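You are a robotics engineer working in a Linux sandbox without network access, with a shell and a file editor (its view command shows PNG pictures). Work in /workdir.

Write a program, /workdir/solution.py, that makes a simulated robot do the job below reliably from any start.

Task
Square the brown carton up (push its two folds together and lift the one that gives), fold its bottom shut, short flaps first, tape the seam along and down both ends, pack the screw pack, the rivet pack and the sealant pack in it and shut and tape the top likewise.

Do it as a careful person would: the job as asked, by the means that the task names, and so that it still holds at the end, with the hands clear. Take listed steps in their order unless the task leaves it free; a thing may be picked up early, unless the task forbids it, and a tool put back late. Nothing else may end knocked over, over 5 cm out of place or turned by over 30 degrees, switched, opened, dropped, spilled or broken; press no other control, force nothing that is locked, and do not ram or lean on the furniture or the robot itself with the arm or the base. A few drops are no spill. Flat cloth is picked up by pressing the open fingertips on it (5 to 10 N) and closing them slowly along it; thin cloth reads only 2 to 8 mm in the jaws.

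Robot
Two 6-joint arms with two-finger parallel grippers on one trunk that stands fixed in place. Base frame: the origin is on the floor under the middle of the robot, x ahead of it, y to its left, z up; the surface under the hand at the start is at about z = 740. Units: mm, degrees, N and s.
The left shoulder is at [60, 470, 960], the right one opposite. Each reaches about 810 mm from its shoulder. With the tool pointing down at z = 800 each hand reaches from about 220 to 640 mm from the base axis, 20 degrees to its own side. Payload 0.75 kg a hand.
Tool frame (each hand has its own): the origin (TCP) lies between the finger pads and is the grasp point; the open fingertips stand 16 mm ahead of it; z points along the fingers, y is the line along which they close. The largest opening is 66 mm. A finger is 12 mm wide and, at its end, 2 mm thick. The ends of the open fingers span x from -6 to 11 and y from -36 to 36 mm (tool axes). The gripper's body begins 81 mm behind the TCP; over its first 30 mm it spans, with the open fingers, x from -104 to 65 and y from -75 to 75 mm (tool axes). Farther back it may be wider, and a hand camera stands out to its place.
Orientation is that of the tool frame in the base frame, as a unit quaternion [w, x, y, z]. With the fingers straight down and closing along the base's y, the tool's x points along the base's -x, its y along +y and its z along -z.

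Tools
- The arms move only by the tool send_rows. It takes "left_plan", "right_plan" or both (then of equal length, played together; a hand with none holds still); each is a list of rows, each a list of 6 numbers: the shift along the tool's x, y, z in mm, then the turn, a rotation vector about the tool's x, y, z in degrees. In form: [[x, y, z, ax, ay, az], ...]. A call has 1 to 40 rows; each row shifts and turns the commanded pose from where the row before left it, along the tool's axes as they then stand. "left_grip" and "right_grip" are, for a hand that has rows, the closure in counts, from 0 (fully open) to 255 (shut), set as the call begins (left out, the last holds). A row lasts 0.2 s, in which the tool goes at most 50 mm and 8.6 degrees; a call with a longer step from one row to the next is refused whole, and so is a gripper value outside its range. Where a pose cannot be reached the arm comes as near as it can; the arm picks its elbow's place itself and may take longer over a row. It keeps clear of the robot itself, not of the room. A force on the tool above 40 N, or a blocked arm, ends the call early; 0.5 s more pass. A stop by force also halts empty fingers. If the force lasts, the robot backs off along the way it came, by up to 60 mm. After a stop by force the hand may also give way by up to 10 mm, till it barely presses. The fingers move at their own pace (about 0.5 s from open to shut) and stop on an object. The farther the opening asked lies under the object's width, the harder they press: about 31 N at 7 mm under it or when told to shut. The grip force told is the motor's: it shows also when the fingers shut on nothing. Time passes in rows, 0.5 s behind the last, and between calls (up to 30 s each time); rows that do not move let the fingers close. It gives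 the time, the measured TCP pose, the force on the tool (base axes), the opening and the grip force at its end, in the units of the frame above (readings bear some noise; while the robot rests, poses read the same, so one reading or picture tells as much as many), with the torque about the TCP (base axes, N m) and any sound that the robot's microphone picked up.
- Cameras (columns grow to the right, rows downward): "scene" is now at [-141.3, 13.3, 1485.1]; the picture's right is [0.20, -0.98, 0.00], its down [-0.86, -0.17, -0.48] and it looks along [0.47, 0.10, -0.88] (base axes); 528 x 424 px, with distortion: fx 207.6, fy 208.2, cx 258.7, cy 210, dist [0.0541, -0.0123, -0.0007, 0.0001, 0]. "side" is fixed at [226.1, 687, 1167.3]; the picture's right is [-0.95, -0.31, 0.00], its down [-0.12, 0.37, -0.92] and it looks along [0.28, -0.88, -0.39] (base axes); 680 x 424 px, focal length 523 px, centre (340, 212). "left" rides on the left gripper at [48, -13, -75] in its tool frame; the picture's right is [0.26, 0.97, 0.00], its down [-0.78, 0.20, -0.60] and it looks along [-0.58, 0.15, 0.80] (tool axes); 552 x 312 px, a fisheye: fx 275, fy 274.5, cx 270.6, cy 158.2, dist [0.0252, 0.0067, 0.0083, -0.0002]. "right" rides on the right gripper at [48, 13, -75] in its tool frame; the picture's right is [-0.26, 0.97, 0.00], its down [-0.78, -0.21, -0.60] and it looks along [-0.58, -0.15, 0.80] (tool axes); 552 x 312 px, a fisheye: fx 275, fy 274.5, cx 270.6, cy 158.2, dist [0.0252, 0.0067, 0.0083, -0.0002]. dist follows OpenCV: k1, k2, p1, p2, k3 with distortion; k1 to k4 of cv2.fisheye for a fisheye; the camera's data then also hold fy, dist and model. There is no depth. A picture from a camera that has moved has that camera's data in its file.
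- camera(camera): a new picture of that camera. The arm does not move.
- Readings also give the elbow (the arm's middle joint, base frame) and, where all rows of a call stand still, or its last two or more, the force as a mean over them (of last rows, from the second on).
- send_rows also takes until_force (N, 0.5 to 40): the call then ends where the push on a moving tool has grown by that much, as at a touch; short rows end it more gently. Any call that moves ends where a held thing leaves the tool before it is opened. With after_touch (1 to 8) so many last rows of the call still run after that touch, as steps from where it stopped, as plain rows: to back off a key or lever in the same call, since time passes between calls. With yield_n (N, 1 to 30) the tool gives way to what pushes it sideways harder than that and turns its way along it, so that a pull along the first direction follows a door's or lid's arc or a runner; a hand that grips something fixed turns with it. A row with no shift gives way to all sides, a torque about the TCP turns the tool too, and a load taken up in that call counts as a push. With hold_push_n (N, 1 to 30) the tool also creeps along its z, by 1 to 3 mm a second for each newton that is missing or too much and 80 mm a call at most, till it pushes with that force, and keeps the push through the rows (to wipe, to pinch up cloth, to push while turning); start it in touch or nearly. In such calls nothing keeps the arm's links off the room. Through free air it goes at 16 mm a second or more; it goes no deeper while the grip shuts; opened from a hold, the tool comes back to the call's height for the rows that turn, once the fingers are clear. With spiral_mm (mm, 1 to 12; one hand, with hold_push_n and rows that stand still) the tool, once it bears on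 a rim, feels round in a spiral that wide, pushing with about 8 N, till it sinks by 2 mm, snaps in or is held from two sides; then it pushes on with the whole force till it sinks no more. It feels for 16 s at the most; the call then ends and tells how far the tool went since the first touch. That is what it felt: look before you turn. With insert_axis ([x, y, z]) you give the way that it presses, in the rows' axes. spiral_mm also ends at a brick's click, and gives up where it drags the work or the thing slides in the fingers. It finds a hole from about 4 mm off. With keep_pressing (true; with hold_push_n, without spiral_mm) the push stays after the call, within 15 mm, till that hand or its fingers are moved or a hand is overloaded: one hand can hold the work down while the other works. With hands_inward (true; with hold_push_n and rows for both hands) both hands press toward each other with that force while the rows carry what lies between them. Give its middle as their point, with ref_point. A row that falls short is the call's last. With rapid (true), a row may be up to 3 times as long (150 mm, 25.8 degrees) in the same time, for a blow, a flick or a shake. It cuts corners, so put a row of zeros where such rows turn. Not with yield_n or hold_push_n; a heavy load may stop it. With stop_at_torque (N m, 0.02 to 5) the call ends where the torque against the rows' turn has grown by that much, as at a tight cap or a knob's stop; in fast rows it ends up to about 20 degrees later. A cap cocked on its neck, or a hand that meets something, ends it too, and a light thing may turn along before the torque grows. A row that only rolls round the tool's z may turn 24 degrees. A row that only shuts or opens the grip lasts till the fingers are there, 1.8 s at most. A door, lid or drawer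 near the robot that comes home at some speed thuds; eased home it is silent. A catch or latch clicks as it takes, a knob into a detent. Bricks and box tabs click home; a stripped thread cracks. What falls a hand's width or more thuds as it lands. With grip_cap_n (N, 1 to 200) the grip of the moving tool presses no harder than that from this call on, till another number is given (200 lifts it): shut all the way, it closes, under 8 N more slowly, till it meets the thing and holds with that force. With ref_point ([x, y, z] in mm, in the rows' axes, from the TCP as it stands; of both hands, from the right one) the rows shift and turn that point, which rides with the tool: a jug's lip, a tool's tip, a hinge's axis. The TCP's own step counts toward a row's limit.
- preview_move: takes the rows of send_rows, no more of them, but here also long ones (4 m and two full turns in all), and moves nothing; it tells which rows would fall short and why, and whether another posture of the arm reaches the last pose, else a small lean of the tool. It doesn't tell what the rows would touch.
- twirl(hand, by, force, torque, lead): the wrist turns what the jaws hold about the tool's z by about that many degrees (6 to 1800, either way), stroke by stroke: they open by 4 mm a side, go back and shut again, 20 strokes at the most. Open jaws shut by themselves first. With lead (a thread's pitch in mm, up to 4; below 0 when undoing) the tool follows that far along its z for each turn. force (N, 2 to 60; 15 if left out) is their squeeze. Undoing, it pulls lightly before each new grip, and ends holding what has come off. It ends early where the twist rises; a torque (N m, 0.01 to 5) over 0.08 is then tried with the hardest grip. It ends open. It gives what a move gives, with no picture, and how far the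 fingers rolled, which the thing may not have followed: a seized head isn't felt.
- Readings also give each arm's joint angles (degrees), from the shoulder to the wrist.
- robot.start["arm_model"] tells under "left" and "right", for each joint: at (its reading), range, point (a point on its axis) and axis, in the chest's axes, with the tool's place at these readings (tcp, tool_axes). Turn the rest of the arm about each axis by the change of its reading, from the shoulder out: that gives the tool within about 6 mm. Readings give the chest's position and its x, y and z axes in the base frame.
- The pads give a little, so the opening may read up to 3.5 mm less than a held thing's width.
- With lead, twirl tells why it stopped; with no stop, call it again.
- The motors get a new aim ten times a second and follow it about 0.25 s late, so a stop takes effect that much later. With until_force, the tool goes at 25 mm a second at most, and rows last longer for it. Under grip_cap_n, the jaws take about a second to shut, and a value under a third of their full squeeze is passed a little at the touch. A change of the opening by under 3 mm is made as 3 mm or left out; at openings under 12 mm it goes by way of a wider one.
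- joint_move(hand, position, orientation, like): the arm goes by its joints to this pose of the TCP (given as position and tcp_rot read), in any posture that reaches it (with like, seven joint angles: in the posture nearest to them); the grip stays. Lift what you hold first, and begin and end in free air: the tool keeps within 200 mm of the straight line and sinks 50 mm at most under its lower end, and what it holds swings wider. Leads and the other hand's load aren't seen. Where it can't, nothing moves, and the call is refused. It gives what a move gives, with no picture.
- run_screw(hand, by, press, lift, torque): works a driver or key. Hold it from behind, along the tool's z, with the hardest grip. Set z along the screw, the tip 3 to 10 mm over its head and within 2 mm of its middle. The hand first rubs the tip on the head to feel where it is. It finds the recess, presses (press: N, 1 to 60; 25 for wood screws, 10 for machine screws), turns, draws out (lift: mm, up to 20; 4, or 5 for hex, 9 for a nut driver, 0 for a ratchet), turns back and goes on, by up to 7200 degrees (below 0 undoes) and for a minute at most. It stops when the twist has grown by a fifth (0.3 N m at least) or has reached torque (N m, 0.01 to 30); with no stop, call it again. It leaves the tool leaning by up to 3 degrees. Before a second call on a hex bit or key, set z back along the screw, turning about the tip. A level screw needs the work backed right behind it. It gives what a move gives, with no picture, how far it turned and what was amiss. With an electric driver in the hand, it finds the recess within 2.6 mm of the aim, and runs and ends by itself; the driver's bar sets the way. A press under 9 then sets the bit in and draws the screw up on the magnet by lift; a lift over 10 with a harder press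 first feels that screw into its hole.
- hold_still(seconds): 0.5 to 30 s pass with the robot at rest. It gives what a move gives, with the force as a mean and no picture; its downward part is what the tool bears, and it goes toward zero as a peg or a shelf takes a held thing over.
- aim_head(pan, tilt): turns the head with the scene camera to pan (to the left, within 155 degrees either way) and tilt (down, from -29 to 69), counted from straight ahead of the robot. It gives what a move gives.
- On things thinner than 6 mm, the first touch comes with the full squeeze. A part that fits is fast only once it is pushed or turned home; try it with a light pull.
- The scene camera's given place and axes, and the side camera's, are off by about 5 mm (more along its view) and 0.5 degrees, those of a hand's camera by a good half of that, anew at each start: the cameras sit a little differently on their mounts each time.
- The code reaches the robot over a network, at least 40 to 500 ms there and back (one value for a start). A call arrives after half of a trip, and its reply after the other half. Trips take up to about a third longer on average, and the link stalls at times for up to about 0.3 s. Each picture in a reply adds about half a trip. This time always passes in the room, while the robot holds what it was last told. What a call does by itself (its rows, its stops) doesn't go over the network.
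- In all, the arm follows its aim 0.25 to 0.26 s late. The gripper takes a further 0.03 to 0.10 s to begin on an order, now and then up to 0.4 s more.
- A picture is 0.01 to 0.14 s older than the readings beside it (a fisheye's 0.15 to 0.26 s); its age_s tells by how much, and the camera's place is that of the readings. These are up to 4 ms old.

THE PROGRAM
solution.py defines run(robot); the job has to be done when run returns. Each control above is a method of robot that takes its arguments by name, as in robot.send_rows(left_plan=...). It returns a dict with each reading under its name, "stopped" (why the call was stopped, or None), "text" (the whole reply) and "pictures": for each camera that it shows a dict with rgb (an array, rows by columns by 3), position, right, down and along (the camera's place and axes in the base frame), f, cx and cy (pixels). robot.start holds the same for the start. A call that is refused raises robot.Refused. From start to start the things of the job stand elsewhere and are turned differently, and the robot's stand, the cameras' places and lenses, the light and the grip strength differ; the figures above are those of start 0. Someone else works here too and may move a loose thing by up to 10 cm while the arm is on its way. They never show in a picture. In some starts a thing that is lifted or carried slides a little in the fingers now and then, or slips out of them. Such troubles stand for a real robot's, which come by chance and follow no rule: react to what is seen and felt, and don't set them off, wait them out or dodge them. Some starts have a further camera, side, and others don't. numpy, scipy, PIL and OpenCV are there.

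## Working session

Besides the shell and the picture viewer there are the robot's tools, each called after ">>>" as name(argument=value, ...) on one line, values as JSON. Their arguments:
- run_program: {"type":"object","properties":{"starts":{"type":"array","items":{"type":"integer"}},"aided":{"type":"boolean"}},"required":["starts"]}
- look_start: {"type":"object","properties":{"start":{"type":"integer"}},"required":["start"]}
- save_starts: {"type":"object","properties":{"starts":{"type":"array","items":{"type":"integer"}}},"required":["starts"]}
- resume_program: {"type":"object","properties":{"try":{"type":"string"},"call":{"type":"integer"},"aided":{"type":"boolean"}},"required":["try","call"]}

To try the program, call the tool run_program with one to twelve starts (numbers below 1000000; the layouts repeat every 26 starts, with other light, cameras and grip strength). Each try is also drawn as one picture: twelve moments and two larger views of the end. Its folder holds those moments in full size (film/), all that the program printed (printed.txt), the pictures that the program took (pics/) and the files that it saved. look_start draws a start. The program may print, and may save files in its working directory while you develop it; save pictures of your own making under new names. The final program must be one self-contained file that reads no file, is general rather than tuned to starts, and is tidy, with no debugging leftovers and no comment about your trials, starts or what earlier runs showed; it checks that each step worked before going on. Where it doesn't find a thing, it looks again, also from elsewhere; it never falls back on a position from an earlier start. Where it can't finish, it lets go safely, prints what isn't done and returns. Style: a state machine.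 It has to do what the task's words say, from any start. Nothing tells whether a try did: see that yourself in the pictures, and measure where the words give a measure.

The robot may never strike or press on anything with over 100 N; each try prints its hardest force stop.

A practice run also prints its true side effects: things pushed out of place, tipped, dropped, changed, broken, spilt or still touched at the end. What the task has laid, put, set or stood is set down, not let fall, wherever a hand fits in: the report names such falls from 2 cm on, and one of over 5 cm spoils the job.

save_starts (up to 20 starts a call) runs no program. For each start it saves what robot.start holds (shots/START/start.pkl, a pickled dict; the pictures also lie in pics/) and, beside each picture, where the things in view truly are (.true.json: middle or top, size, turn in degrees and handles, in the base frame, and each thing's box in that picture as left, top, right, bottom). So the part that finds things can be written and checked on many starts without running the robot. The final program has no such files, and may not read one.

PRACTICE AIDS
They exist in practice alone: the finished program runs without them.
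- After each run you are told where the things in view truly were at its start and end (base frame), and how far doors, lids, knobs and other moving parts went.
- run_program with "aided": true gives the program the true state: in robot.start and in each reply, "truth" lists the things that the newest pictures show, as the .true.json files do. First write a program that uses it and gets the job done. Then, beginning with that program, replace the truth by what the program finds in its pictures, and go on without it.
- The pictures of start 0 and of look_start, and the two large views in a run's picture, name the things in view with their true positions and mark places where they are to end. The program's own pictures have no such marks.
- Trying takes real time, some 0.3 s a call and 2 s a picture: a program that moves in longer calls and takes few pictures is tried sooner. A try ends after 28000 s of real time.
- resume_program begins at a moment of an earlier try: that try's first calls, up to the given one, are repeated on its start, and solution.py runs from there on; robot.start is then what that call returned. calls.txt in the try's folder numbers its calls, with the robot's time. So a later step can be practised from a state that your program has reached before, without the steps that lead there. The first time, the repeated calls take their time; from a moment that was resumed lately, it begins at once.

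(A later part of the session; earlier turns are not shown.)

>>> run_program(starts=[242,240,31,224,225,226,227,228,229,230,231,232], aided=true)

```text
start 242: the program ran to its end; ended at 1048 s after 495 calls; force stops 0; side effects: none; picture: runs/105_start242/film.png
truly, at the start (base frame, mm): brown carton middle [357.0, -176.0, 742.0], turned -82.0 degrees; screw pack middle [309.0, 74.0, 760.0], turned 51.0 degrees; brown carton inside top [313.0, -182.0, 828.0], turned -82.0 degrees; rivet pack middle [396.0, 177.0, 758.0], turned -101.0 degrees; sealant pack middle [517.0, 77.0, 757.0], turned 70.0 degrees; brown carton left bottom flap middle [263.0, -154.0, 749.0], turned to 0.0 degrees (shut 90.0, open 0.0); brown carton left wall middle [352.0, -141.0, 749.0], turned to 2.0 degrees (shut 90.0, open 0.0); brown carton front bottom flap middle [264.0, -189.0, 742.0], turned to 0.0 degrees (shut 90.0, open 0.0); brown carton left top flap middle [441.0, -128.0, 749.0], turned to 0.0 degrees (shut 90.0, open 0.0); brown carton front top flap middle [450.0, -162.0, 742.0], turned to 0.0 degrees (shut 90.0, open 0.0); brown carton back bottom flap middle [288.0, -357.0, 752.0], turned to 0.0 degrees (shut 90.0, open 0.0); brown carton back wall middle [381.0, -344.0, 752.0], turned to 178.0 degrees (shut 90.0, open 0.0); brown carton back top flap middle [474.0, -330.0, 752.0], turned to 0.0 degrees (shut 90.0, open 0.0)
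truly, at the end (base frame, mm): brown carton middle [487.0, -138.0, 792.0], turned -78.0 degrees; brown carton right top flap middle [418.0, -237.0, 839.0], turned to 90.0 degrees (shut 90.0, open 0.0); red tape gun middle [410.0, -580.0, 769.0], turned -2.0 degrees; brown carton right wall middle [429.0, -279.0, 792.0], turned to 87.8 degrees (shut 90.0, open 0.0); brown carton back top flap middle [361.0, -173.0, 843.0], turned to 90.2 degrees (shut 90.0, open 0.0)
truly, parts that move: brown carton left bottom flap turns from 90 (shut) to 0 (open) degrees: 0 at the start, 0 to 104.4 on the way, 89.7 at the end; brown carton left wall turns from 90 (shut) to 0 (open) degrees: 2 at the start, 2 to 90.8 on the way, 87.8 at the end; brown carton front bottom flap turns from 90 (shut) to 0 (open) degrees: 0 at the start, -1.4 to 90.3 on the way, 90 at the end; brown carton left top flap turns from 90 (shut) to 0 (open) degrees: 0 at the start, -0.1 to 110.3 on the way, 90 at the end; brown carton front top flap turns from 90 (shut) to 0 (open) degrees: 0 at the start, -1.2 to 90.3 on the way, 90.3 at the end; brown carton back bottom flap turns from 90 (shut) to 0 (open) degrees: 0 at the start, -7.4 to 90.3 on the way, 90 at the end; brown carton back wall turns from 90 (shut) to 0 (open) degrees: 178 at the start, 89.2 to 178 on the way, 92.2 at the end; brown carton back top flap turns from 90 (shut) to 0 (open) degrees: 0 at the start, -1.5 to 90.3 on the way, 90.2 at the end

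start 240: the program ran to its end; ended at 1555 s after 746 calls; force stops 0; side effects: shirt was pushed out of place; picture: runs/105_start240/film.png
truly, at the start (base frame, mm): screw pack middle [325.0, -59.0, 760.0], turned -176.0 degrees; brown carton inside top [520.0, -322.0, 829.0], turned -89.0 degrees; rivet pack middle [403.0, 58.0, 758.0], turned -75.0 degrees; sealant pack middle [571.0, -24.0, 757.0], turned 172.0 degrees; brown carton back bottom flap middle [474.0, -493.0, 752.0], turned to 0.0 degrees (shut 90.0, open 0.0); brown carton front bottom flap middle [471.0, -323.0, 742.0], turned to 0.1 degrees (shut 90.0, open 0.0); brown carton left bottom flap middle [474.0, -288.0, 749.0], turned to 0.0 degrees (shut 90.0, open 0.0); brown carton right bottom flap middle [479.0, -528.0, 745.0], turned to -0.0 degrees (shut 90.0, open 0.0); brown carton back wall middle [568.0, -491.0, 752.0], turned to 178.0 degrees (shut 90.0, open 0.0); brown carton left wall middle [564.0, -286.0, 749.0], turned to 2.0 degrees (shut 90.0, open 0.0); red tape gun middle [470.0, -688.0, 769.0], turned -5.0 degrees; brown carton back top flap middle [662.0, -489.0, 752.0], turned to -0.0 degrees (shut 90.0, open 0.0); brown carton front top flap middle [659.0, -319.0, 742.0], turned to 0.0 degrees (shut 90.0, open 0.0); brown carton left top flap middle [654.0, -284.0, 749.0], turned to 0.0 degrees (shut 90.0, open 0.0)
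truly, at the end (base frame, mm): brown carton middle [491.0, -131.0, 792.0], turned -77.0 degrees; brown carton right top flap middle [424.0, -231.0, 839.0], turned to 90.0 degrees (shut 90.0, open 0.0); brown carton right wall middle [435.0, -273.0, 792.0], turned to 87.7 degrees (shut 90.0, open 0.0)
truly, parts that move: brown carton back bottom flap turns from 90 (shut) to 0 (open) degrees: 0 at the start, -7.9 to 90.3 on the way, 90 at the end; brown carton front bottom flap turns from 90 (shut) to 0 (open) degrees: 0.1 at the start, -0.2 to 90.3 on the way, 90 at the end; brown carton left bottom flap turns from 90 (shut) to 0 (open) degrees: 0 at the start, 0 to 108.6 on the way, 89.7 at the end; brown carton right bottom flap turns from 90 (shut) to 0 (open) degrees: -0 at the start, -0.4 to 110.2 on the way, 89.7 at the end; brown carton back wall turns from 90 (shut) to 0 (open) degrees: 178 at the start, 88.7 to 178 on the way, 92.3 at the end; brown carton left wall turns from 90 (shut) to 0 (open) degrees: 2 at the start, 2 to 91.4 on the way, 87.7 at the end; brown carton back top flap turns from 90 (shut) to 0 (open) degrees: -0 at the start, -1.6 to 90.3 on the way, 90.2 at the end; brown carton front top flap turns from 90 (shut) to 0 (open) degrees: 0 at the start, -2.9 to 90.3 on the way, 90.3 at the end
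Not done: tape is not seen down both ends of the top seam

start 31: the program ran to its end; ended at 1139 s after 497 calls; force stops 0; side effects: none; picture: runs/105_start31/film.png
truly, at the start (base frame, mm): brown carton middle [507.0, -209.0, 742.0], turned -95.0 degrees; screw pack middle [311.0, 74.0, 760.0], turned 59.0 degrees; brown carton inside top [462.0, -205.0, 828.0], turned -95.0 degrees; rivet pack middle [382.0, 189.0, 758.0], turned -88.0 degrees; sealant pack middle [483.0, 64.0, 757.0], turned -86.0 degrees; brown carton left bottom flap middle [420.0, -166.0, 749.0], turned to 0.0 degrees (shut 90.0, open 0.0); brown carton front bottom flap middle [413.0, -201.0, 742.0], turned to 0.0 degrees (shut 90.0, open 0.0); brown carton left wall middle [510.0, -174.0, 749.0], turned to 2.0 degrees (shut 90.0, open 0.0); brown carton back bottom flap middle [399.0, -370.0, 752.0], turned to 0.0 degrees (shut 90.0, open 0.0); brown carton back wall middle [493.0, -378.0, 752.0], turned to 178.0 degrees (shut 90.0, open 0.0); brown carton right bottom flap middle [400.0, -406.0, 745.0], turned to -0.0 degrees (shut 90.0, open 0.0); brown carton left top flap middle [599.0, -181.0, 749.0], turned to 0.0 degrees (shut 90.0, open 0.0); brown carton front top flap middle [600.0, -216.0, 742.0], turned to 0.0 degrees (shut 90.0, open 0.0); brown carton back top flap middle [586.0, -386.0, 752.0], turned to 0.0 degrees (shut 90.0, open 0.0); carton leaflet middle [744.0, -62.0, 873.0], turned -72.0 degrees; red tape gun middle [459.0, -568.0, 769.0], turned 3.0 degrees
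truly, at the end (base frame, mm): brown carton middle [494.0, -139.0, 792.0], turned -78.0 degrees; brown carton right top flap middle [424.0, -238.0, 839.0], turned to 90.0 degrees (shut 90.0, open 0.0); brown carton right wall middle [435.0, -279.0, 792.0], turned to 87.8 degrees (shut 90.0, open 0.0); red tape gun middle [459.0, -574.0, 769.0], turned 2.0 degrees; brown carton back top flap middle [367.0, -173.0, 843.0], turned to 90.2 degrees (shut 90.0, open 0.0)
truly, parts that move: brown carton left bottom flap turns from 90 (shut) to 0 (open) degrees: 0 at the start, 0 to 104.3 on the way, 89.7 at the end; brown carton front bottom flap turns from 90 (shut) to 0 (open) degrees: 0 at the start, -3.8 to 90.3 on the way, 90 at the end; brown carton left wall turns from 90 (shut) to 0 (open) degrees: 2 at the start, 2 to 90.7 on the way, 87.8 at the end; brown carton back bottom flap turns from 90 (shut) to 0 (open) degrees: 0 at the start, -7.3 to 90.3 on the way, 90 at the end; brown carton back wall turns from 90 (shut) to 0 (open) degrees: 178 at the start, 89.3 to 178 on the way, 92.2 at the end; brown carton right bottom flap turns from 90 (shut) to 0 (open) degrees: -0 at the start, -0 to 97.9 on the way, 89.7 at the end; brown carton left top flap turns from 90 (shut) to 0 (open) degrees: 0 at the start, -0.1 to 107.4 on the way, 90 at the end; brown carton front top flap turns from 90 (shut) to 0 (open) degrees: 0 at the start, -5.2 to 90.3 on the way, 90.3 at the end

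start 224: the program ran to its end; ended at 1004 s after 500 calls; force stops 0; side effects: none; picture: runs/105_start224/film.png
truly, at the start (base frame, mm): screw pack middle [320.0, 26.0, 760.0], turned -114.0 degrees; brown carton inside top [392.0, -208.0, 828.0], turned -94.0 degrees; rivet pack middle [347.0, 119.0, 758.0], turned -107.0 degrees; sealant pack middle [514.0, 20.0, 757.0], turned -34.0 degrees; brown carton front bottom flap middle [343.0, -205.0, 742.0], turned to 0.0 degrees (shut 90.0, open 0.0); brown carton back wall middle [425.0, -381.0, 752.0], turned to 178.0 degrees (shut 90.0, open 0.0); brown carton back bottom flap middle [331.0, -374.0, 752.0], turned to 0.0 degrees (shut 90.0, open 0.0); brown carton left wall middle [438.0, -176.0, 749.0], turned to 2.0 degrees (shut 90.0, open 0.0); brown carton left bottom flap middle [349.0, -170.0, 749.0], turned to 0.0 degrees (shut 90.0, open 0.0); brown carton front top flap middle [530.0, -217.0, 742.0], turned to 0.0 degrees (shut 90.0, open 0.0); brown carton back top flap middle [519.0, -387.0, 752.0], turned to 0.0 degrees (shut 90.0, open 0.0); brown carton left top flap middle [528.0, -182.0, 749.0], turned to 0.0 degrees (shut 90.0, open 0.0); red tape gun middle [390.0, -624.0, 769.0], turned 7.0 degrees; carton leaflet middle [747.0, -149.0, 873.0], turned -98.0 degrees
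truly, at the end (base frame, mm): brown carton middle [482.0, -132.0, 792.0], turned -75.0 degrees; brown carton right top flap middle [418.0, -234.0, 839.0], turned to 90.0 degrees (shut 90.0, open 0.0); brown carton right wall middle [430.0, -275.0, 792.0], turned to 87.8 degrees (shut 90.0, open 0.0); red tape gun middle [390.0, -631.0, 769.0], turned 7.0 degrees; brown carton back top flap middle [358.0, -171.0, 843.0], turned to 90.2 degrees (shut 90.0, open 0.0)
truly, parts that move: brown carton front bottom flap turns from 90 (shut) to 0 (open) degrees: 0 at the start, -0.7 to 90.3 on the way, 90 at the end; brown carton back wall turns from 90 (shut) to 0 (open) degrees: 178 at the start, 88.7 to 178 on the way, 92.2 at the end; brown carton back bottom flap turns from 90 (shut) to 0 (open) degrees: 0 at the start, -8.3 to 90.3 on the way, 90 at the end; brown carton left wall turns from 90 (shut) to 0 (open) degrees: 2 at the start, 2 to 91.3 on the way, 87.8 at the end; brown carton left bottom flap turns from 90 (shut) to 0 (open) degrees: 0 at the start, 0 to 103.9 on the way, 89.7 at the end; brown carton front top flap turns from 90 (shut) to 0 (open) degrees: 0 at the start, 0 to 90.3 on the way, 90.3 at the end; brown carton back top flap turns from 90 (shut) to 0 (open) degrees: 0 at the start, -1.4 to 90.3 on the way, 90.2 at the end; brown carton left top flap turns from 90 (shut) to 0 (open) degrees: 0 at the start, -0.3 to 110.8 on the way, 90 at the end

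start 225: the program ran to its end; ended at 274 s after 149 calls; force stops 0; side effects: parcel screws is still touched; parcel rivets is still touched; picture: runs/105_start225/film.png
truly, at the start (base frame, mm): brown carton middle [495.0, -259.0, 742.0], turned -110.0 degrees; screw pack middle [351.0, -55.0, 760.0], turned 163.0 degrees; brown carton inside top [453.0, -244.0, 828.0], turned -110.0 degrees; rivet pack middle [416.0, 86.0, 758.0], turned -93.0 degrees; sealant pack middle [526.0, -26.0, 757.0], turned 164.0 degrees; brown carton back wall middle [436.0, -419.0, 752.0], turned to 178.0 degrees (shut 90.0, open 0.0); brown carton back bottom flap middle [348.0, -387.0, 752.0], turned to 0.0 degrees (shut 90.0, open 0.0); brown carton right bottom flap middle [340.0, -421.0, 745.0], turned to -0.0 degrees (shut 90.0, open 0.0); brown carton front bottom flap middle [406.0, -227.0, 742.0], turned to 0.0 degrees (shut 90.0, open 0.0); brown carton left wall middle [507.0, -226.0, 749.0], turned to 2.0 degrees (shut 90.0, open 0.0); brown carton left bottom flap middle [422.0, -195.0, 749.0], turned to 0.0 degrees (shut 90.0, open 0.0); brown carton back top flap middle [524.0, -451.0, 752.0], turned to 0.0 degrees (shut 90.0, open 0.0); brown carton front top flap middle [583.0, -292.0, 742.0], turned to 0.0 degrees (shut 90.0, open 0.0); brown carton left top flap middle [591.0, -257.0, 749.0], turned to 0.0 degrees (shut 90.0, open 0.0); red tape gun middle [465.0, -690.0, 769.0], turned 4.0 degrees; carton leaflet middle [783.0, -120.0, 873.0], turned -82.0 degrees
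truly, at the end (base frame, mm): brown carton middle [495.0, -259.0, 742.0], turned -110.0 degrees; screw pack middle [79.0, -87.0, 853.0], turned 89.0 degrees; brown carton inside top [453.0, -244.0, 828.0], turned -110.0 degrees; rivet pack middle [81.0, 2.0, 851.0], turned -91.0 degrees; sealant pack middle [602.0, -54.0, 757.0], turned 173.0 degrees; brown carton back bottom flap middle [348.0, -387.0, 752.0], turned to 0.0 degrees (shut 90.0, open 0.0); brown carton back wall middle [436.0, -419.0, 752.0], turned to 178.0 degrees (shut 90.0, open 0.0); brown carton right bottom flap middle [340.0, -421.0, 745.0], turned to -0.0 degrees (shut 90.0, open 0.0)
truly, parts that move: brown carton back wall turns from 90 (shut) to 0 (open) degrees: 178 at the start, 178 to 178 on the way, 178 at the end; brown carton back bottom flap turns from 90 (shut) to 0 (open) degrees: 0 at the start, 0 to 0 on the way, 0 at the end; brown carton right bottom flap turns from 90 (shut) to 0 (open) degrees: -0 at the start, -0 to -0 on the way, -0 at the end; brown carton front bottom flap turns from 90 (shut) to 0 (open) degrees: 0 at the start, 0 to 0 on the way, 0 at the end; brown carton left wall turns from 90 (shut) to 0 (open) degrees: 2 at the start, 2 to 2 on the way, 2 at the end; brown carton left bottom flap turns from 90 (shut) to 0 (open) degrees: 0 at the start, 0 to 0 on the way, 0 at the end; brown carton back top flap turns from 90 (shut) to 0 (open) degrees: 0 at the start, 0 to 0 on the way, 0 at the end; brown carton front top flap turns from 90 (shut) to 0 (open) degrees: 0 at the start, 0 to 0 on the way, 0 at the end
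Not done: squaring the carton up, shutting and taping its bottom, packing the screw pack, packing the rivet pack, packing the sealant pack, shutting and taping its top

start 226: the program ran to its end; ended at 1071 s after 476 calls; force stops 0; side effects: none; picture: runs/105_start226/film.png
truly, at the start (base frame, mm): brown carton middle [449.0, -107.0, 742.0], turned -71.0 degrees; screw pack middle [339.0, 102.0, 760.0], turned 69.0 degrees; brown carton inside top [407.0, -122.0, 828.0], turned -71.0 degrees; rivet pack middle [458.0, 218.0, 758.0], turned -76.0 degrees; sealant pack middle [596.0, 115.0, 757.0], turned -71.0 degrees; brown carton left bottom flap middle [353.0, -104.0, 749.0], turned to 0.0 degrees (shut 90.0, open 0.0); brown carton front bottom flap middle [361.0, -138.0, 742.0], turned to 0.0 degrees (shut 90.0, open 0.0); brown carton left wall middle [438.0, -74.0, 749.0], turned to 2.0 degrees (shut 90.0, open 0.0); brown carton back bottom flap middle [417.0, -299.0, 752.0], turned to 0.0 degrees (shut 90.0, open 0.0); brown carton left top flap middle [523.0, -44.0, 749.0], turned to 0.0 degrees (shut 90.0, open 0.0); brown carton back wall middle [506.0, -267.0, 752.0], turned to 178.0 degrees (shut 90.0, open 0.0); brown carton right bottom flap middle [433.0, -330.0, 745.0], turned to -0.0 degrees (shut 90.0, open 0.0); brown carton front top flap middle [538.0, -76.0, 742.0], turned to 0.0 degrees (shut 90.0, open 0.0); brown carton right wall middle [518.0, -301.0, 745.0], turned to 2.0 degrees (shut 90.0, open 0.0); brown carton back top flap middle [594.0, -236.0, 752.0], turned to 0.0 degrees (shut 90.0, open 0.0); brown carton right top flap middle [602.0, -271.0, 745.0], turned to -0.0 degrees (shut 90.0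, open 0.0)
truly, at the end (base frame, mm): brown carton middle [486.0, -131.0, 792.0], turned -75.0 degrees; brown carton right top flap middle [421.0, -233.0, 839.0], turned to 90.0 degrees (shut 90.0, open 0.0); red tape gun middle [472.0, -521.0, 769.0], turned -1.0 degrees; brown carton right wall middle [433.0, -274.0, 792.0], turned to 87.8 degrees (shut 90.0, open 0.0); brown carton back top flap middle [361.0, -170.0, 843.0], turned to 90.2 degrees (shut 90.0, open 0.0)
truly, parts that move: brown carton left bottom flap turns from 90 (shut) to 0 (open) degrees: 0 at the start, 0 to 107.4 on the way, 89.7 at the end; brown carton front bottom flap turns from 90 (shut) to 0 (open) degrees: 0 at the start, -1.5 to 90.3 on the way, 90 at the end; brown carton left wall turns from 90 (shut) to 0 (open) degrees: 2 at the start, 2 to 90.2 on the way, 87.8 at the end; brown carton back bottom flap turns from 90 (shut) to 0 (open) degrees: 0 at the start, -7.7 to 90.3 on the way, 90 at the end; brown carton left top flap turns from 90 (shut) to 0 (open) degrees: 0 at the start, -0.2 to 111.2 on the way, 90 at the end; brown carton back wall turns from 90 (shut) to 0 (open) degrees: 178 at the start, 89.8 to 178 on the way, 92.2 at the end; brown carton right bottom flap turns from 90 (shut) to 0 (open) degrees: -0 at the start, -0.1 to 109.8 on the way, 89.7 at the end; brown carton front top flap turns from 90 (shut) to 0 (open) degrees: 0 at the start, -1.8 to 90.3 on the way, 90.3 at the end

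start 227: the program ran to its end; ended at 975 s after 460 calls; force stops 0; side effects: none; picture: runs/105_start227/film.png
truly, at the start (base frame, mm): brown carton middle [513.0, -264.0, 742.0], turned -76.0 degrees; screw pack middle [304.0, -59.0, 760.0], turned -160.0 degrees; brown carton inside top [470.0, -275.0, 828.0], turned -76.0 degrees; rivet pack middle [415.0, 69.0, 758.0], turned -105.0 degrees; sealant pack middle [519.0, -39.0, 757.0], turned 173.0 degrees; brown carton back bottom flap middle [463.0, -451.0, 752.0], turned to 0.0 degrees (shut 90.0, open 0.0); brown carton front bottom flap middle [422.0, -286.0, 742.0], turned to 0.0 degrees (shut 90.0, open 0.0); brown carton right bottom flap middle [475.0, -485.0, 745.0], turned to -0.0 degrees (shut 90.0, open 0.0); brown carton left bottom flap middle [418.0, -251.0, 749.0], turned to 0.0 degrees (shut 90.0, open 0.0); brown carton left wall middle [505.0, -230.0, 749.0], turned to 2.0 degrees (shut 90.0, open 0.0); brown carton back wall middle [554.0, -429.0, 752.0], turned to 178.0 degrees (shut 90.0, open 0.0); brown carton right wall middle [563.0, -463.0, 745.0], turned to 2.0 degrees (shut 90.0, open 0.0); brown carton left top flap middle [592.0, -208.0, 749.0], turned to 0.0 degrees (shut 90.0, open 0.0); red tape gun middle [378.0, -654.0, 769.0], turned -9.0 degrees; brown carton back top flap middle [645.0, -406.0, 752.0], turned to 0.0 degrees (shut 90.0, open 0.0); brown carton front top flap middle [605.0, -242.0, 742.0], turned to 0.0 degrees (shut 90.0, open 0.0)
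truly, at the end (base frame, mm): brown carton middle [483.0, -135.0, 792.0], turned -76.0 degrees; brown carton right top flap middle [417.0, -236.0, 839.0], turned to 90.0 degrees (shut 90.0, open 0.0); brown carton right wall middle [429.0, -278.0, 792.0], turned to 87.7 degrees (shut 90.0, open 0.0); brown carton back top flap middle [358.0, -173.0, 843.0], turned to 90.2 degrees (shut 90.0, open 0.0)
truly, parts that move: brown carton back bottom flap turns from 90 (shut) to 0 (open) degrees: 0 at the start, -8.5 to 90.3 on the way, 90 at the end; brown carton front bottom flap turns from 90 (shut) to 0 (open) degrees: 0 at the start, -1.5 to 90.3 on the way, 90 at the end; brown carton right bottom flap turns from 90 (shut) to 0 (open) degrees: -0 at the start, -0.4 to 106.7 on the way, 89.7 at the end; brown carton left bottom flap turns from 90 (shut) to 0 (open) degrees: 0 at the start, 0 to 106.9 on the way, 89.7 at the end; brown carton left wall turns from 90 (shut) to 0 (open) degrees: 2 at the start, 2 to 90.5 on the way, 87.7 at the end; brown carton back wall turns from 90 (shut) to 0 (open) degrees: 178 at the start, 89.5 to 178 on the way, 92.3 at the end; brown carton right wall turns from 90 (shut) to 0 (open) degrees: 2 at the start, 2 to 90.5 on the way, 87.7 at the end; brown carton left top flap turns from 90 (shut) to 0 (open) degrees: 0 at the start, -0.2 to 107.6 on the way, 90 at the end

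start 228: the program ran to its end; ended at 575 s after 272 calls; force stops 0; side effects: parcel screws is still touched; parcel rivets is still touched; parcel sealant is still touched; picture: runs/105_start228/film.png
truly, at the start (base frame, mm): brown carton middle [403.0, -225.0, 742.0], turned -104.0 degrees; screw pack middle [308.0, 17.0, 760.0], turned 162.0 degrees; brown carton inside top [359.0, -215.0, 828.0], turned -104.0 degrees; rivet pack middle [362.0, 123.0, 758.0], turned -94.0 degrees; sealant pack middle [499.0, 42.0, 757.0], turned 33.0 degrees; brown carton left wall middle [411.0, -191.0, 749.0], turned to 2.0 degrees (shut 90.0, open 0.0); brown carton back wall middle [362.0, -390.0, 752.0], turned to 178.0 degrees (shut 90.0, open 0.0); brown carton front top flap middle [494.0, -248.0, 742.0], turned to 0.0 degrees (shut 90.0, open 0.0); brown carton left top flap middle [498.0, -213.0, 749.0], turned to 0.0 degrees (shut 90.0, open 0.0); brown carton back top flap middle [453.0, -413.0, 752.0], turned to 0.0 degrees (shut 90.0, open 0.0); brown carton front bottom flap middle [311.0, -203.0, 742.0], turned to 0.0 degrees (shut 90.0, open 0.0); brown carton left bottom flap middle [324.0, -170.0, 749.0], turned to 0.0 degrees (shut 90.0, open 0.0); brown carton back bottom flap middle [271.0, -368.0, 752.0], turned to 0.0 degrees (shut 90.0, open 0.0); carton leaflet middle [704.0, -226.0, 873.0], turned -87.0 degrees; red tape gun middle [394.0, -617.0, 769.0], turned 12.0 degrees
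truly, at the end (base frame, mm): brown carton middle [289.0, 55.0, 876.0], turned -94.0 degrees; screw pack middle [68.0, -90.0, 853.0], turned 89.0 degrees; brown carton inside top [375.0, 49.0, 921.0], turned -94.0 degrees; rivet pack middle [71.0, -1.0, 851.0], turned -91.0 degrees; sealant pack middle [75.0, 88.0, 850.0], turned 89.0 degrees; brown carton left bottom flap middle [381.0, 128.0, 928.0], turned to 83.5 degrees (shut 90.0, open 0.0); brown carton left wall middle [385.0, 170.0, 876.0], turned to 89.8 degrees (shut 90.0, open 0.0); red tape gun middle [394.0, -617.0, 769.0], turned 12.0 degrees
truly, parts that move: brown carton left wall turns from 90 (shut) to 0 (open) degrees: 2 at the start, 2 to 90.5 on the way, 89.8 at the end; brown carton back wall turns from 90 (shut) to 0 (open) degrees: 178 at the start, 89.6 to 178 on the way, 90.2 at the end; brown carton front top flap turns from 90 (shut) to 0 (open) degrees: 0 at the start, 0 to 17.5 on the way, 5.5 at the end; brown carton left top flap turns from 90 (shut) to 0 (open) degrees: 0 at the start, -0.2 to 0.5 on the way, 0.5 at the end; brown carton back top flap turns from 90 (shut) to 0 (open) degrees: 0 at the start, -4.5 to 4.9 on the way, 1.4 at the end; brown carton front bottom flap turns from 90 (shut) to 0 (open) degrees: 0 at the start, -0.8 to 49.1 on the way, 20.9 at the end; brown carton left bottom flap turns from 90 (shut) to 0 (open) degrees: 0 at the start, 0 to 109.5 on the way, 83.5 at the end; brown carton back bottom flap turns from 90 (shut) to 0 (open) degrees: 0 at the start, -8.9 to 45.4 on the way, 22.5 at the end
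Not done: shutting and taping its bottom, packing the screw pack, packing the rivet pack, packing the sealant pack, shutting and taping its top

start 229: the program ran to its end; ended at 957 s after 473 calls; force stops 0; side effects: none; picture: runs/105_start229/film.png
truly, at the start (base frame, mm): brown carton middle [468.0, -131.0, 742.0], turned -100.0 degrees; screw pack middle [380.0, 103.0, 760.0], turned -5.0 degrees; brown carton inside top [424.0, -123.0, 828.0], turned -100.0 degrees; rivet pack middle [458.0, 229.0, 758.0], turned -88.0 degrees; sealant pack middle [559.0, 137.0, 757.0], turned 1.0 degrees; brown carton left bottom flap middle [385.0, -81.0, 749.0], turned to 0.0 degrees (shut 90.0, open 0.0); brown carton front bottom flap middle [375.0, -115.0, 742.0], turned to 0.0 degrees (shut 90.0, open 0.0); brown carton back bottom flap middle [346.0, -282.0, 752.0], turned to 0.0 degrees (shut 90.0, open 0.0); brown carton left wall middle [474.0, -97.0, 749.0], turned to 2.0 degrees (shut 90.0, open 0.0); brown carton right bottom flap middle [343.0, -317.0, 745.0], turned to -0.0 degrees (shut 90.0, open 0.0); brown carton back wall middle [438.0, -298.0, 752.0], turned to 178.0 degrees (shut 90.0, open 0.0); brown carton left top flap middle [562.0, -112.0, 749.0], turned to 0.0 degrees (shut 90.0, open 0.0); brown carton front top flap middle [560.0, -147.0, 742.0], turned to 0.0 degrees (shut 90.0, open 0.0); brown carton back top flap middle [531.0, -315.0, 752.0], turned to 0.0 degrees (shut 90.0, open 0.0); carton leaflet middle [755.0, -40.0, 873.0], turned -92.0 degrees
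truly, at the end (base frame, mm): brown carton middle [481.0, -135.0, 792.0], turned -76.0 degrees; brown carton right top flap middle [416.0, -236.0, 839.0], turned to 90.0 degrees (shut 90.0, open 0.0); red tape gun middle [492.0, -520.0, 769.0], turned 5.0 degrees; brown carton right wall middle [428.0, -278.0, 792.0], turned to 87.8 degrees (shut 90.0, open 0.0); brown carton back top flap middle [356.0, -173.0, 843.0], turned to 90.2 degrees (shut 90.0, open 0.0)
truly, parts that move: brown carton left bottom flap turns from 90 (shut) to 0 (open) degrees: 0 at the start, 0 to 102.7 on the way, 89.7 at the end; brown carton front bottom flap turns from 90 (shut) to 0 (open) degrees: 0 at the start, -0.5 to 90.3 on the way, 90 at the end; brown carton back bottom flap turns from 90 (shut) to 0 (open) degrees: 0 at the start, -8.6 to 90.3 on the way, 90 at the end; brown carton left wall turns from 90 (shut) to 0 (open) degrees: 2 at the start, 2 to 91.1 on the way, 87.8 at the end; brown carton right bottom flap turns from 90 (shut) to 0 (open) degrees: -0 at the start, -0.5 to 101.2 on the way, 89.7 at the end; brown carton back wall turns from 90 (shut) to 0 (open) degrees: 178 at the start, 88.9 to 178 on the way, 92.2 at the end; brown carton left top flap turns from 90 (shut) to 0 (open) degrees: 0 at the start, -0.2 to 113.3 on the way, 90 at the end; brown carton front top flap turns from 90 (shut) to 0 (open) degrees: 0 at the start, -1.6 to 90.3 on the way, 90.3 at the end

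start 230: the program ran to its end; ended at 1009 s after 460 calls; force stops 0; side effects: none; picture: runs/105_start230/film.png
truly, at the start (base frame, mm): brown carton middle [337.0, -125.0, 742.0], turned -68.0 degrees; screw pack middle [326.0, 148.0, 760.0], turned -61.0 degrees; brown carton inside top [295.0, -142.0, 828.0], turned -68.0 degrees; rivet pack middle [425.0, 275.0, 758.0], turned -95.0 degrees; sealant pack middle [475.0, 166.0, 757.0], turned -85.0 degrees; brown carton left wall middle [324.0, -93.0, 749.0], turned to 2.0 degrees (shut 90.0, open 0.0); brown carton left bottom flap middle [240.0, -126.0, 749.0], turned to 0.0 degrees (shut 90.0, open 0.0); brown carton front bottom flap middle [249.0, -160.0, 742.0], turned to 0.0 degrees (shut 90.0, open 0.0); brown carton left top flap middle [407.0, -60.0, 749.0], turned to 0.0 degrees (shut 90.0, open 0.0); brown carton back wall middle [399.0, -283.0, 752.0], turned to 178.0 degrees (shut 90.0, open 0.0); brown carton front top flap middle [424.0, -91.0, 742.0], turned to 0.0 degrees (shut 90.0, open 0.0); brown carton back bottom flap middle [312.0, -318.0, 752.0], turned to 0.0 degrees (shut 90.0, open 0.0); brown carton back top flap middle [486.0, -249.0, 752.0], turned to 0.0 degrees (shut 90.0, open 0.0); red tape gun middle [411.0, -460.0, 769.0], turned -9.0 degrees
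truly, at the end (base frame, mm): brown carton middle [485.0, -135.0, 792.0], turned -76.0 degrees; red tape gun middle [407.0, -467.0, 769.0], turned -12.0 degrees; brown carton right top flap middle [418.0, -235.0, 839.0], turned to 90.0 degrees (shut 90.0, open 0.0); brown carton right wall middle [430.0, -277.0, 792.0], turned to 87.8 degrees (shut 90.0, open 0.0)
truly, parts that move: brown carton left wall turns from 90 (shut) to 0 (open) degrees: 2 at the start, 2 to 90.4 on the way, 87.8 at the end; brown carton left bottom flap turns from 90 (shut) to 0 (open) degrees: 0 at the start, 0 to 105.6 on the way, 89.7 at the end; brown carton front bottom flap turns from 90 (shut) to 0 (open) degrees: 0 at the start, -0.4 to 90.3 on the way, 90 at the end; brown carton left top flap turns from 90 (shut) to 0 (open) degrees: 0 at the start, -0.3 to 106.4 on the way, 90 at the end; brown carton back wall turns from 90 (shut) to 0 (open) degrees: 178 at the start, 89.7 to 178 on the way, 92.2 at the end; brown carton front top flap turns from 90 (shut) to 0 (open) degrees: 0 at the start, -0.3 to 90.3 on the way, 90.3 at the end; brown carton back bottom flap turns from 90 (shut) to 0 (open) degrees: 0 at the start, -8.8 to 90.3 on the way, 90 at the end; brown carton back top flap turns from 90 (shut) to 0 (open) degrees: 0 at the start, -1 to 90.3 on the way, 90.2 at the end

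start 231: the program ran to its end; ended at 950 s after 463 calls; force stops 0; side effects: none; picture: runs/105_start231/film.png
truly, at the start (base frame, mm): screw pack middle [327.0, 110.0, 760.0], turned -103.0 degrees; brown carton inside top [382.0, -145.0, 828.0], turned -90.0 degrees; rivet pack middle [467.0, 156.0, 758.0], turned -95.0 degrees; sealant pack middle [556.0, 111.0, 757.0], turned -10.0 degrees; brown carton back bottom flap middle [334.0, -315.0, 752.0], turned to 0.0 degrees (shut 90.0, open 0.0); brown carton front bottom flap middle [333.0, -145.0, 742.0], turned to 0.0 degrees (shut 90.0, open 0.0); brown carton left bottom flap middle [336.0, -110.0, 749.0], turned to 0.0 degrees (shut 90.0, open 0.0); brown carton back wall middle [427.0, -314.0, 752.0], turned to 178.0 degrees (shut 90.0, open 0.0); brown carton left wall middle [426.0, -109.0, 749.0], turned to 2.0 degrees (shut 90.0, open 0.0); brown carton back top flap middle [521.0, -314.0, 752.0], turned to 0.0 degrees (shut 90.0, open 0.0); brown carton front top flap middle [520.0, -144.0, 742.0], turned to 0.0 degrees (shut 90.0, open 0.0); brown carton left top flap middle [516.0, -109.0, 749.0], turned to 0.0 degrees (shut 90.0, open 0.0)
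truly, at the end (base frame, mm): brown carton middle [495.0, -138.0, 792.0], turned -76.0 degrees; brown carton right top flap middle [429.0, -239.0, 839.0], turned to 90.0 degrees (shut 90.0, open 0.0); red tape gun middle [445.0, -572.0, 769.0], turned 17.0 degrees; brown carton right wall middle [441.0, -281.0, 792.0], turned to 87.8 degrees (shut 90.0, open 0.0); brown carton back top flap middle [370.0, -176.0, 843.0], turned to 90.2 degrees (shut 90.0, open 0.0)
truly, parts that move: brown carton back bottom flap turns from 90 (shut) to 0 (open) degrees: 0 at the start, -8.1 to 90.3 on the way, 90 at the end; brown carton front bottom flap turns from 90 (shut) to 0 (open) degrees: 0 at the start, -0.6 to 90.3 on the way, 90 at the end; brown carton left bottom flap turns from 90 (shut) to 0 (open) degrees: 0 at the start, 0 to 107.6 on the way, 89.7 at the end; brown carton back wall turns from 90 (shut) to 0 (open) degrees: 178 at the start, 89.2 to 178 on the way, 92.2 at the end; brown carton left wall turns from 90 (shut) to 0 (open) degrees: 2 at the start, 2 to 90.8 on the way, 87.8 at the end; brown carton back top flap turns from 90 (shut) to 0 (open) degrees: 0 at the start, -0.8 to 90.3 on the way, 90.2 at the end; brown carton front top flap turns from 90 (shut) to 0 (open) degrees: 0 at the start, -1.5 to 90.3 on the way, 90.3 at the end; brown carton left top flap turns from 90 (shut) to 0 (open) degrees: 0 at the start, -0.4 to 107.6 on the way, 90 at the end

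start 232: the program ran to its end; ended at 1033 s after 465 calls; force stops 0; side effects: none; picture: runs/105_start232/film.png
truly, at the start (base frame, mm): screw pack middle [326.0, 44.0, 760.0], turned -74.0 degrees; brown carton inside top [443.0, -232.0, 828.0], turned -91.0 degrees; rivet pack middle [446.0, 109.0, 758.0], turned -69.0 degrees; sealant pack middle [503.0, -4.0, 757.0], turned -122.0 degrees; brown carton back bottom flap middle [392.0, -401.0, 752.0], turned to 0.0 degrees (shut 90.0, open 0.0); brown carton front bottom flap middle [394.0, -231.0, 742.0], turned to 0.0 degrees (shut 90.0, open 0.0); brown carton back wall middle [486.0, -402.0, 752.0], turned to 178.0 degrees (shut 90.0, open 0.0); brown carton left bottom flap middle [398.0, -196.0, 749.0], turned to 0.0 degrees (shut 90.0, open 0.0); brown carton left wall middle [488.0, -197.0, 749.0], turned to 2.0 degrees (shut 90.0, open 0.0); brown carton back top flap middle [580.0, -404.0, 752.0], turned to 0.0 degrees (shut 90.0, open 0.0); brown carton front top flap middle [582.0, -234.0, 742.0], turned to 0.0 degrees (shut 90.0, open 0.0); brown carton left top flap middle [578.0, -199.0, 749.0], turned to 0.0 degrees (shut 90.0, open 0.0); red tape gun middle [432.0, -623.0, 769.0], turned -11.0 degrees
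truly, at the end (base frame, mm): brown carton middle [500.0, -139.0, 792.0], turned -77.0 degrees; brown carton right top flap middle [433.0, -239.0, 839.0], turned to 90.0 degrees (shut 90.0, open 0.0); brown carton right wall middle [445.0, -281.0, 792.0], turned to 87.8 degrees (shut 90.0, open 0.0); red tape gun middle [432.0, -624.0, 769.0], turned -11.0 degrees; brown carton back top flap middle [375.0, -175.0, 843.0], turned to 90.2 degrees (shut 90.0, open 0.0)
truly, parts that move: brown carton back bottom flap turns from 90 (shut) to 0 (open) degrees: 0 at the start, -8.9 to 90.3 on the way, 90 at the end; brown carton front bottom flap turns from 90 (shut) to 0 (open) degrees: 0 at the start, -0.9 to 90.3 on the way, 90 at the end; brown carton back wall turns from 90 (shut) to 0 (open) degrees: 178 at the start, 89.4 to 178 on the way, 92.2 at the end; brown carton left bottom flap turns from 90 (shut) to 0 (open) degrees: 0 at the start, 0 to 109.1 on the way, 89.7 at the end; brown carton left wall turns from 90 (shut) to 0 (open) degrees: 2 at the start, 2 to 90.6 on the way, 87.8 at the end; brown carton back top flap turns from 90 (shut) to 0 (open) degrees: 0 at the start, -1.7 to 90.3 on the way, 90.2 at the end; brown carton front top flap turns from 90 (shut) to 0 (open) degrees: 0 at the start, -1.4 to 90.3 on the way, 90.3 at the end; brown carton left top flap turns from 90 (shut) to 0 (open) degrees: 0 at the start, -0.3 to 111 on the way, 90 at the end
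```

>>> resume_program(try="096_start27", call=440, aided=true)

```text
start 27: the program ran to its end; ended at 995 s after 37 calls; force stops 0; side effects: none; picture: runs/106_start27/film.png
truly, at the start (base frame, mm): brown carton middle [392.0, -99.0, 742.0], turned -58.0 degrees; screw pack middle [377.0, 96.0, 760.0], turned -120.0 degrees; brown carton inside top [354.0, -122.0, 828.0], turned -58.0 degrees; rivet pack middle [428.0, 209.0, 758.0], turned -78.0 degrees; sealant pack middle [591.0, 114.0, 757.0], turned -32.0 degrees; brown carton back bottom flap middle [402.0, -292.0, 752.0], turned to 0.0 degrees (shut 90.0, open 0.0); brown carton back wall middle [482.0, -243.0, 752.0], turned to 178.0 degrees (shut 90.0, open 0.0); brown carton right bottom flap middle [424.0, -320.0, 745.0], turned to -0.0 degrees (shut 90.0, open 0.0); brown carton right wall middle [500.0, -273.0, 745.0], turned to 2.0 degrees (shut 90.0, open 0.0); brown carton front bottom flap middle [312.0, -148.0, 742.0], turned to 0.0 degrees (shut 90.0, open 0.0); brown carton back top flap middle [561.0, -194.0, 752.0], turned to 0.0 degrees (shut 90.0, open 0.0); brown carton left bottom flap middle [297.0, -116.0, 749.0], turned to 0.0 degrees (shut 90.0, open 0.0); brown carton left wall middle [374.0, -69.0, 749.0], turned to 2.0 degrees (shut 90.0, open 0.0); brown carton right top flap middle [577.0, -225.0, 745.0], turned to -0.0 degrees (shut 90.0, open 0.0); brown carton left top flap middle [450.0, -21.0, 749.0], turned to 0.0 degrees (shut 90.0, open 0.0); brown carton front top flap middle [472.0, -49.0, 742.0], turned to 0.0 degrees (shut 90.0, open 0.0)
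truly, at the end (base frame, mm): brown carton middle [487.0, -65.0, 792.0], turned -99.0 degrees; screw pack middle [451.0, -9.0, 767.0], turned 174.0 degrees; brown carton inside top [401.0, -51.0, 748.0], turned -99.0 degrees; rivet pack middle [426.0, -119.0, 765.0], turned 173.0 degrees; sealant pack middle [368.0, -52.0, 764.0], turned -7.0 degrees; red tape gun middle [428.0, -517.0, 769.0], turned 0.0 degrees
truly, parts that move: brown carton back bottom flap turns from 90 (shut) to 0 (open) degrees: 0 at the start, -8.7 to 90.3 on the way, 90 at the end; brown carton back wall turns from 90 (shut) to 0 (open) degrees: 178 at the start, 90.1 to 178 on the way, 92.1 at the end; brown carton right bottom flap turns from 90 (shut) to 0 (open) degrees: -0 at the start, -0.6 to 106.9 on the way, 89.7 at the end; brown carton right wall turns from 90 (shut) to 0 (open) degrees: 2 at the start, 2 to 89.9 on the way, 87.9 at the end; brown carton front bottom flap turns from 90 (shut) to 0 (open) degrees: 0 at the start, -0.1 to 90.3 on the way, 90 at the end; brown carton back top flap turns from 90 (shut) to 0 (open) degrees: 0 at the start, -1.6 to 90.3 on the way, 40 at the end; brown carton left bottom flap turns from 90 (shut) to 0 (open) degrees: 0 at the start, 0 to 97.3 on the way, 89.7 at the end; brown carton left wall turns from 90 (shut) to 0 (open) degrees: 2 at the start, 2 to 89.9 on the way, 87.9 at the end
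```

```bash
cd /workdir && ls runs | tail -30 && wc -l src/* && grep "^!!" runs/105*/log.txt | cut -c1-200
```

```text
102_start232
102_start233
102_start234
102_start235
103_start236
103_start237
103_start238
103_start239
103_start240
103_start241
103_start242
103_start243
103_start244
103_start245
103_start246
103_start247
104_start242
105_start224
105_start225
105_start226
105_start227
105_start228
105_start229
105_start230
105_start231
105_start232
105_start240
105_start242
105_start31
106_start27
      1 src/ORDER
      0 src/__pycache__
    218 src/arms.py
    141 src/base.py
    181 src/calib.py
    125 src/fit.py
    138 src/flaps.py
    517 src/job.py
    193 src/senses.py
    110 src/shapes.py
     84 src/view.py
   1708 totalwc: src/__pycache__: Is a directory
```

```bash
cd /workdir && ls runs/105_start240 | head -20; ls runs/105_start240 | wc -l; cat ctx.sh; cat lg.sh; wc -c src/*.py
```

```text
calls.txt
ck_106.pkl
ck_108.pkl
ck_115.pkl
ck_122.pkl
ck_129.pkl
ck_132.pkl
ck_147.pkl
ck_157.pkl
ck_164.pkl
ck_171.pkl
ck_185.pkl
ck_203.pkl
ck_206.pkl
ck_222.pkl
ck_230.pkl
ck_238.pkl
ck_245.pkl
ck_264.pkl
ck_273.pkl
364
#!/bin/bash
# ctx.sh RUN_startN BEFORE AFTER [NTH]: the log round the nth trouble
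f=$(ls -d /workdir/runs/$1/ | tail -1)log.txt; n=$(grep -n "^!!" $f | sed -n "${4:-1}p" | cut -d: -f1)
sed -n "$((n-$2)),$((n+$3))p" $f | sed 's/ *\[gun[^]]*t0\]//; s/== checkpoint/==/; s/ a[01] / /g' | tr -s ' ' | grep -v "^ truth@[0-9]*:$" | grep -v "^--" | cut -c1-${W:-150}
#!/bin/bash
# lg.sh RUN from-pattern [to-pattern]: part of a run's log
sed -n "/$2/,/${3:-^NEVER}/p" $(ls -d /workdir/runs/$1*/ | tail -1)log.txt | sed 's/ *\[gun[^]]*t0\]//; s/^  */ /; s/== checkpoint/==/' | grep -v "^ truth@[0-9]*:$" | cut -c1-${W:-200}
11473 src/arms.py
 4748 src/base.py
 8775 src/calib.py
 7556 src/fit.py
 7118 src/flaps.py
29289 src/job.py
10810 src/senses.py
 4897 src/shapes.py
 4600 src/view.py
89266 total
```

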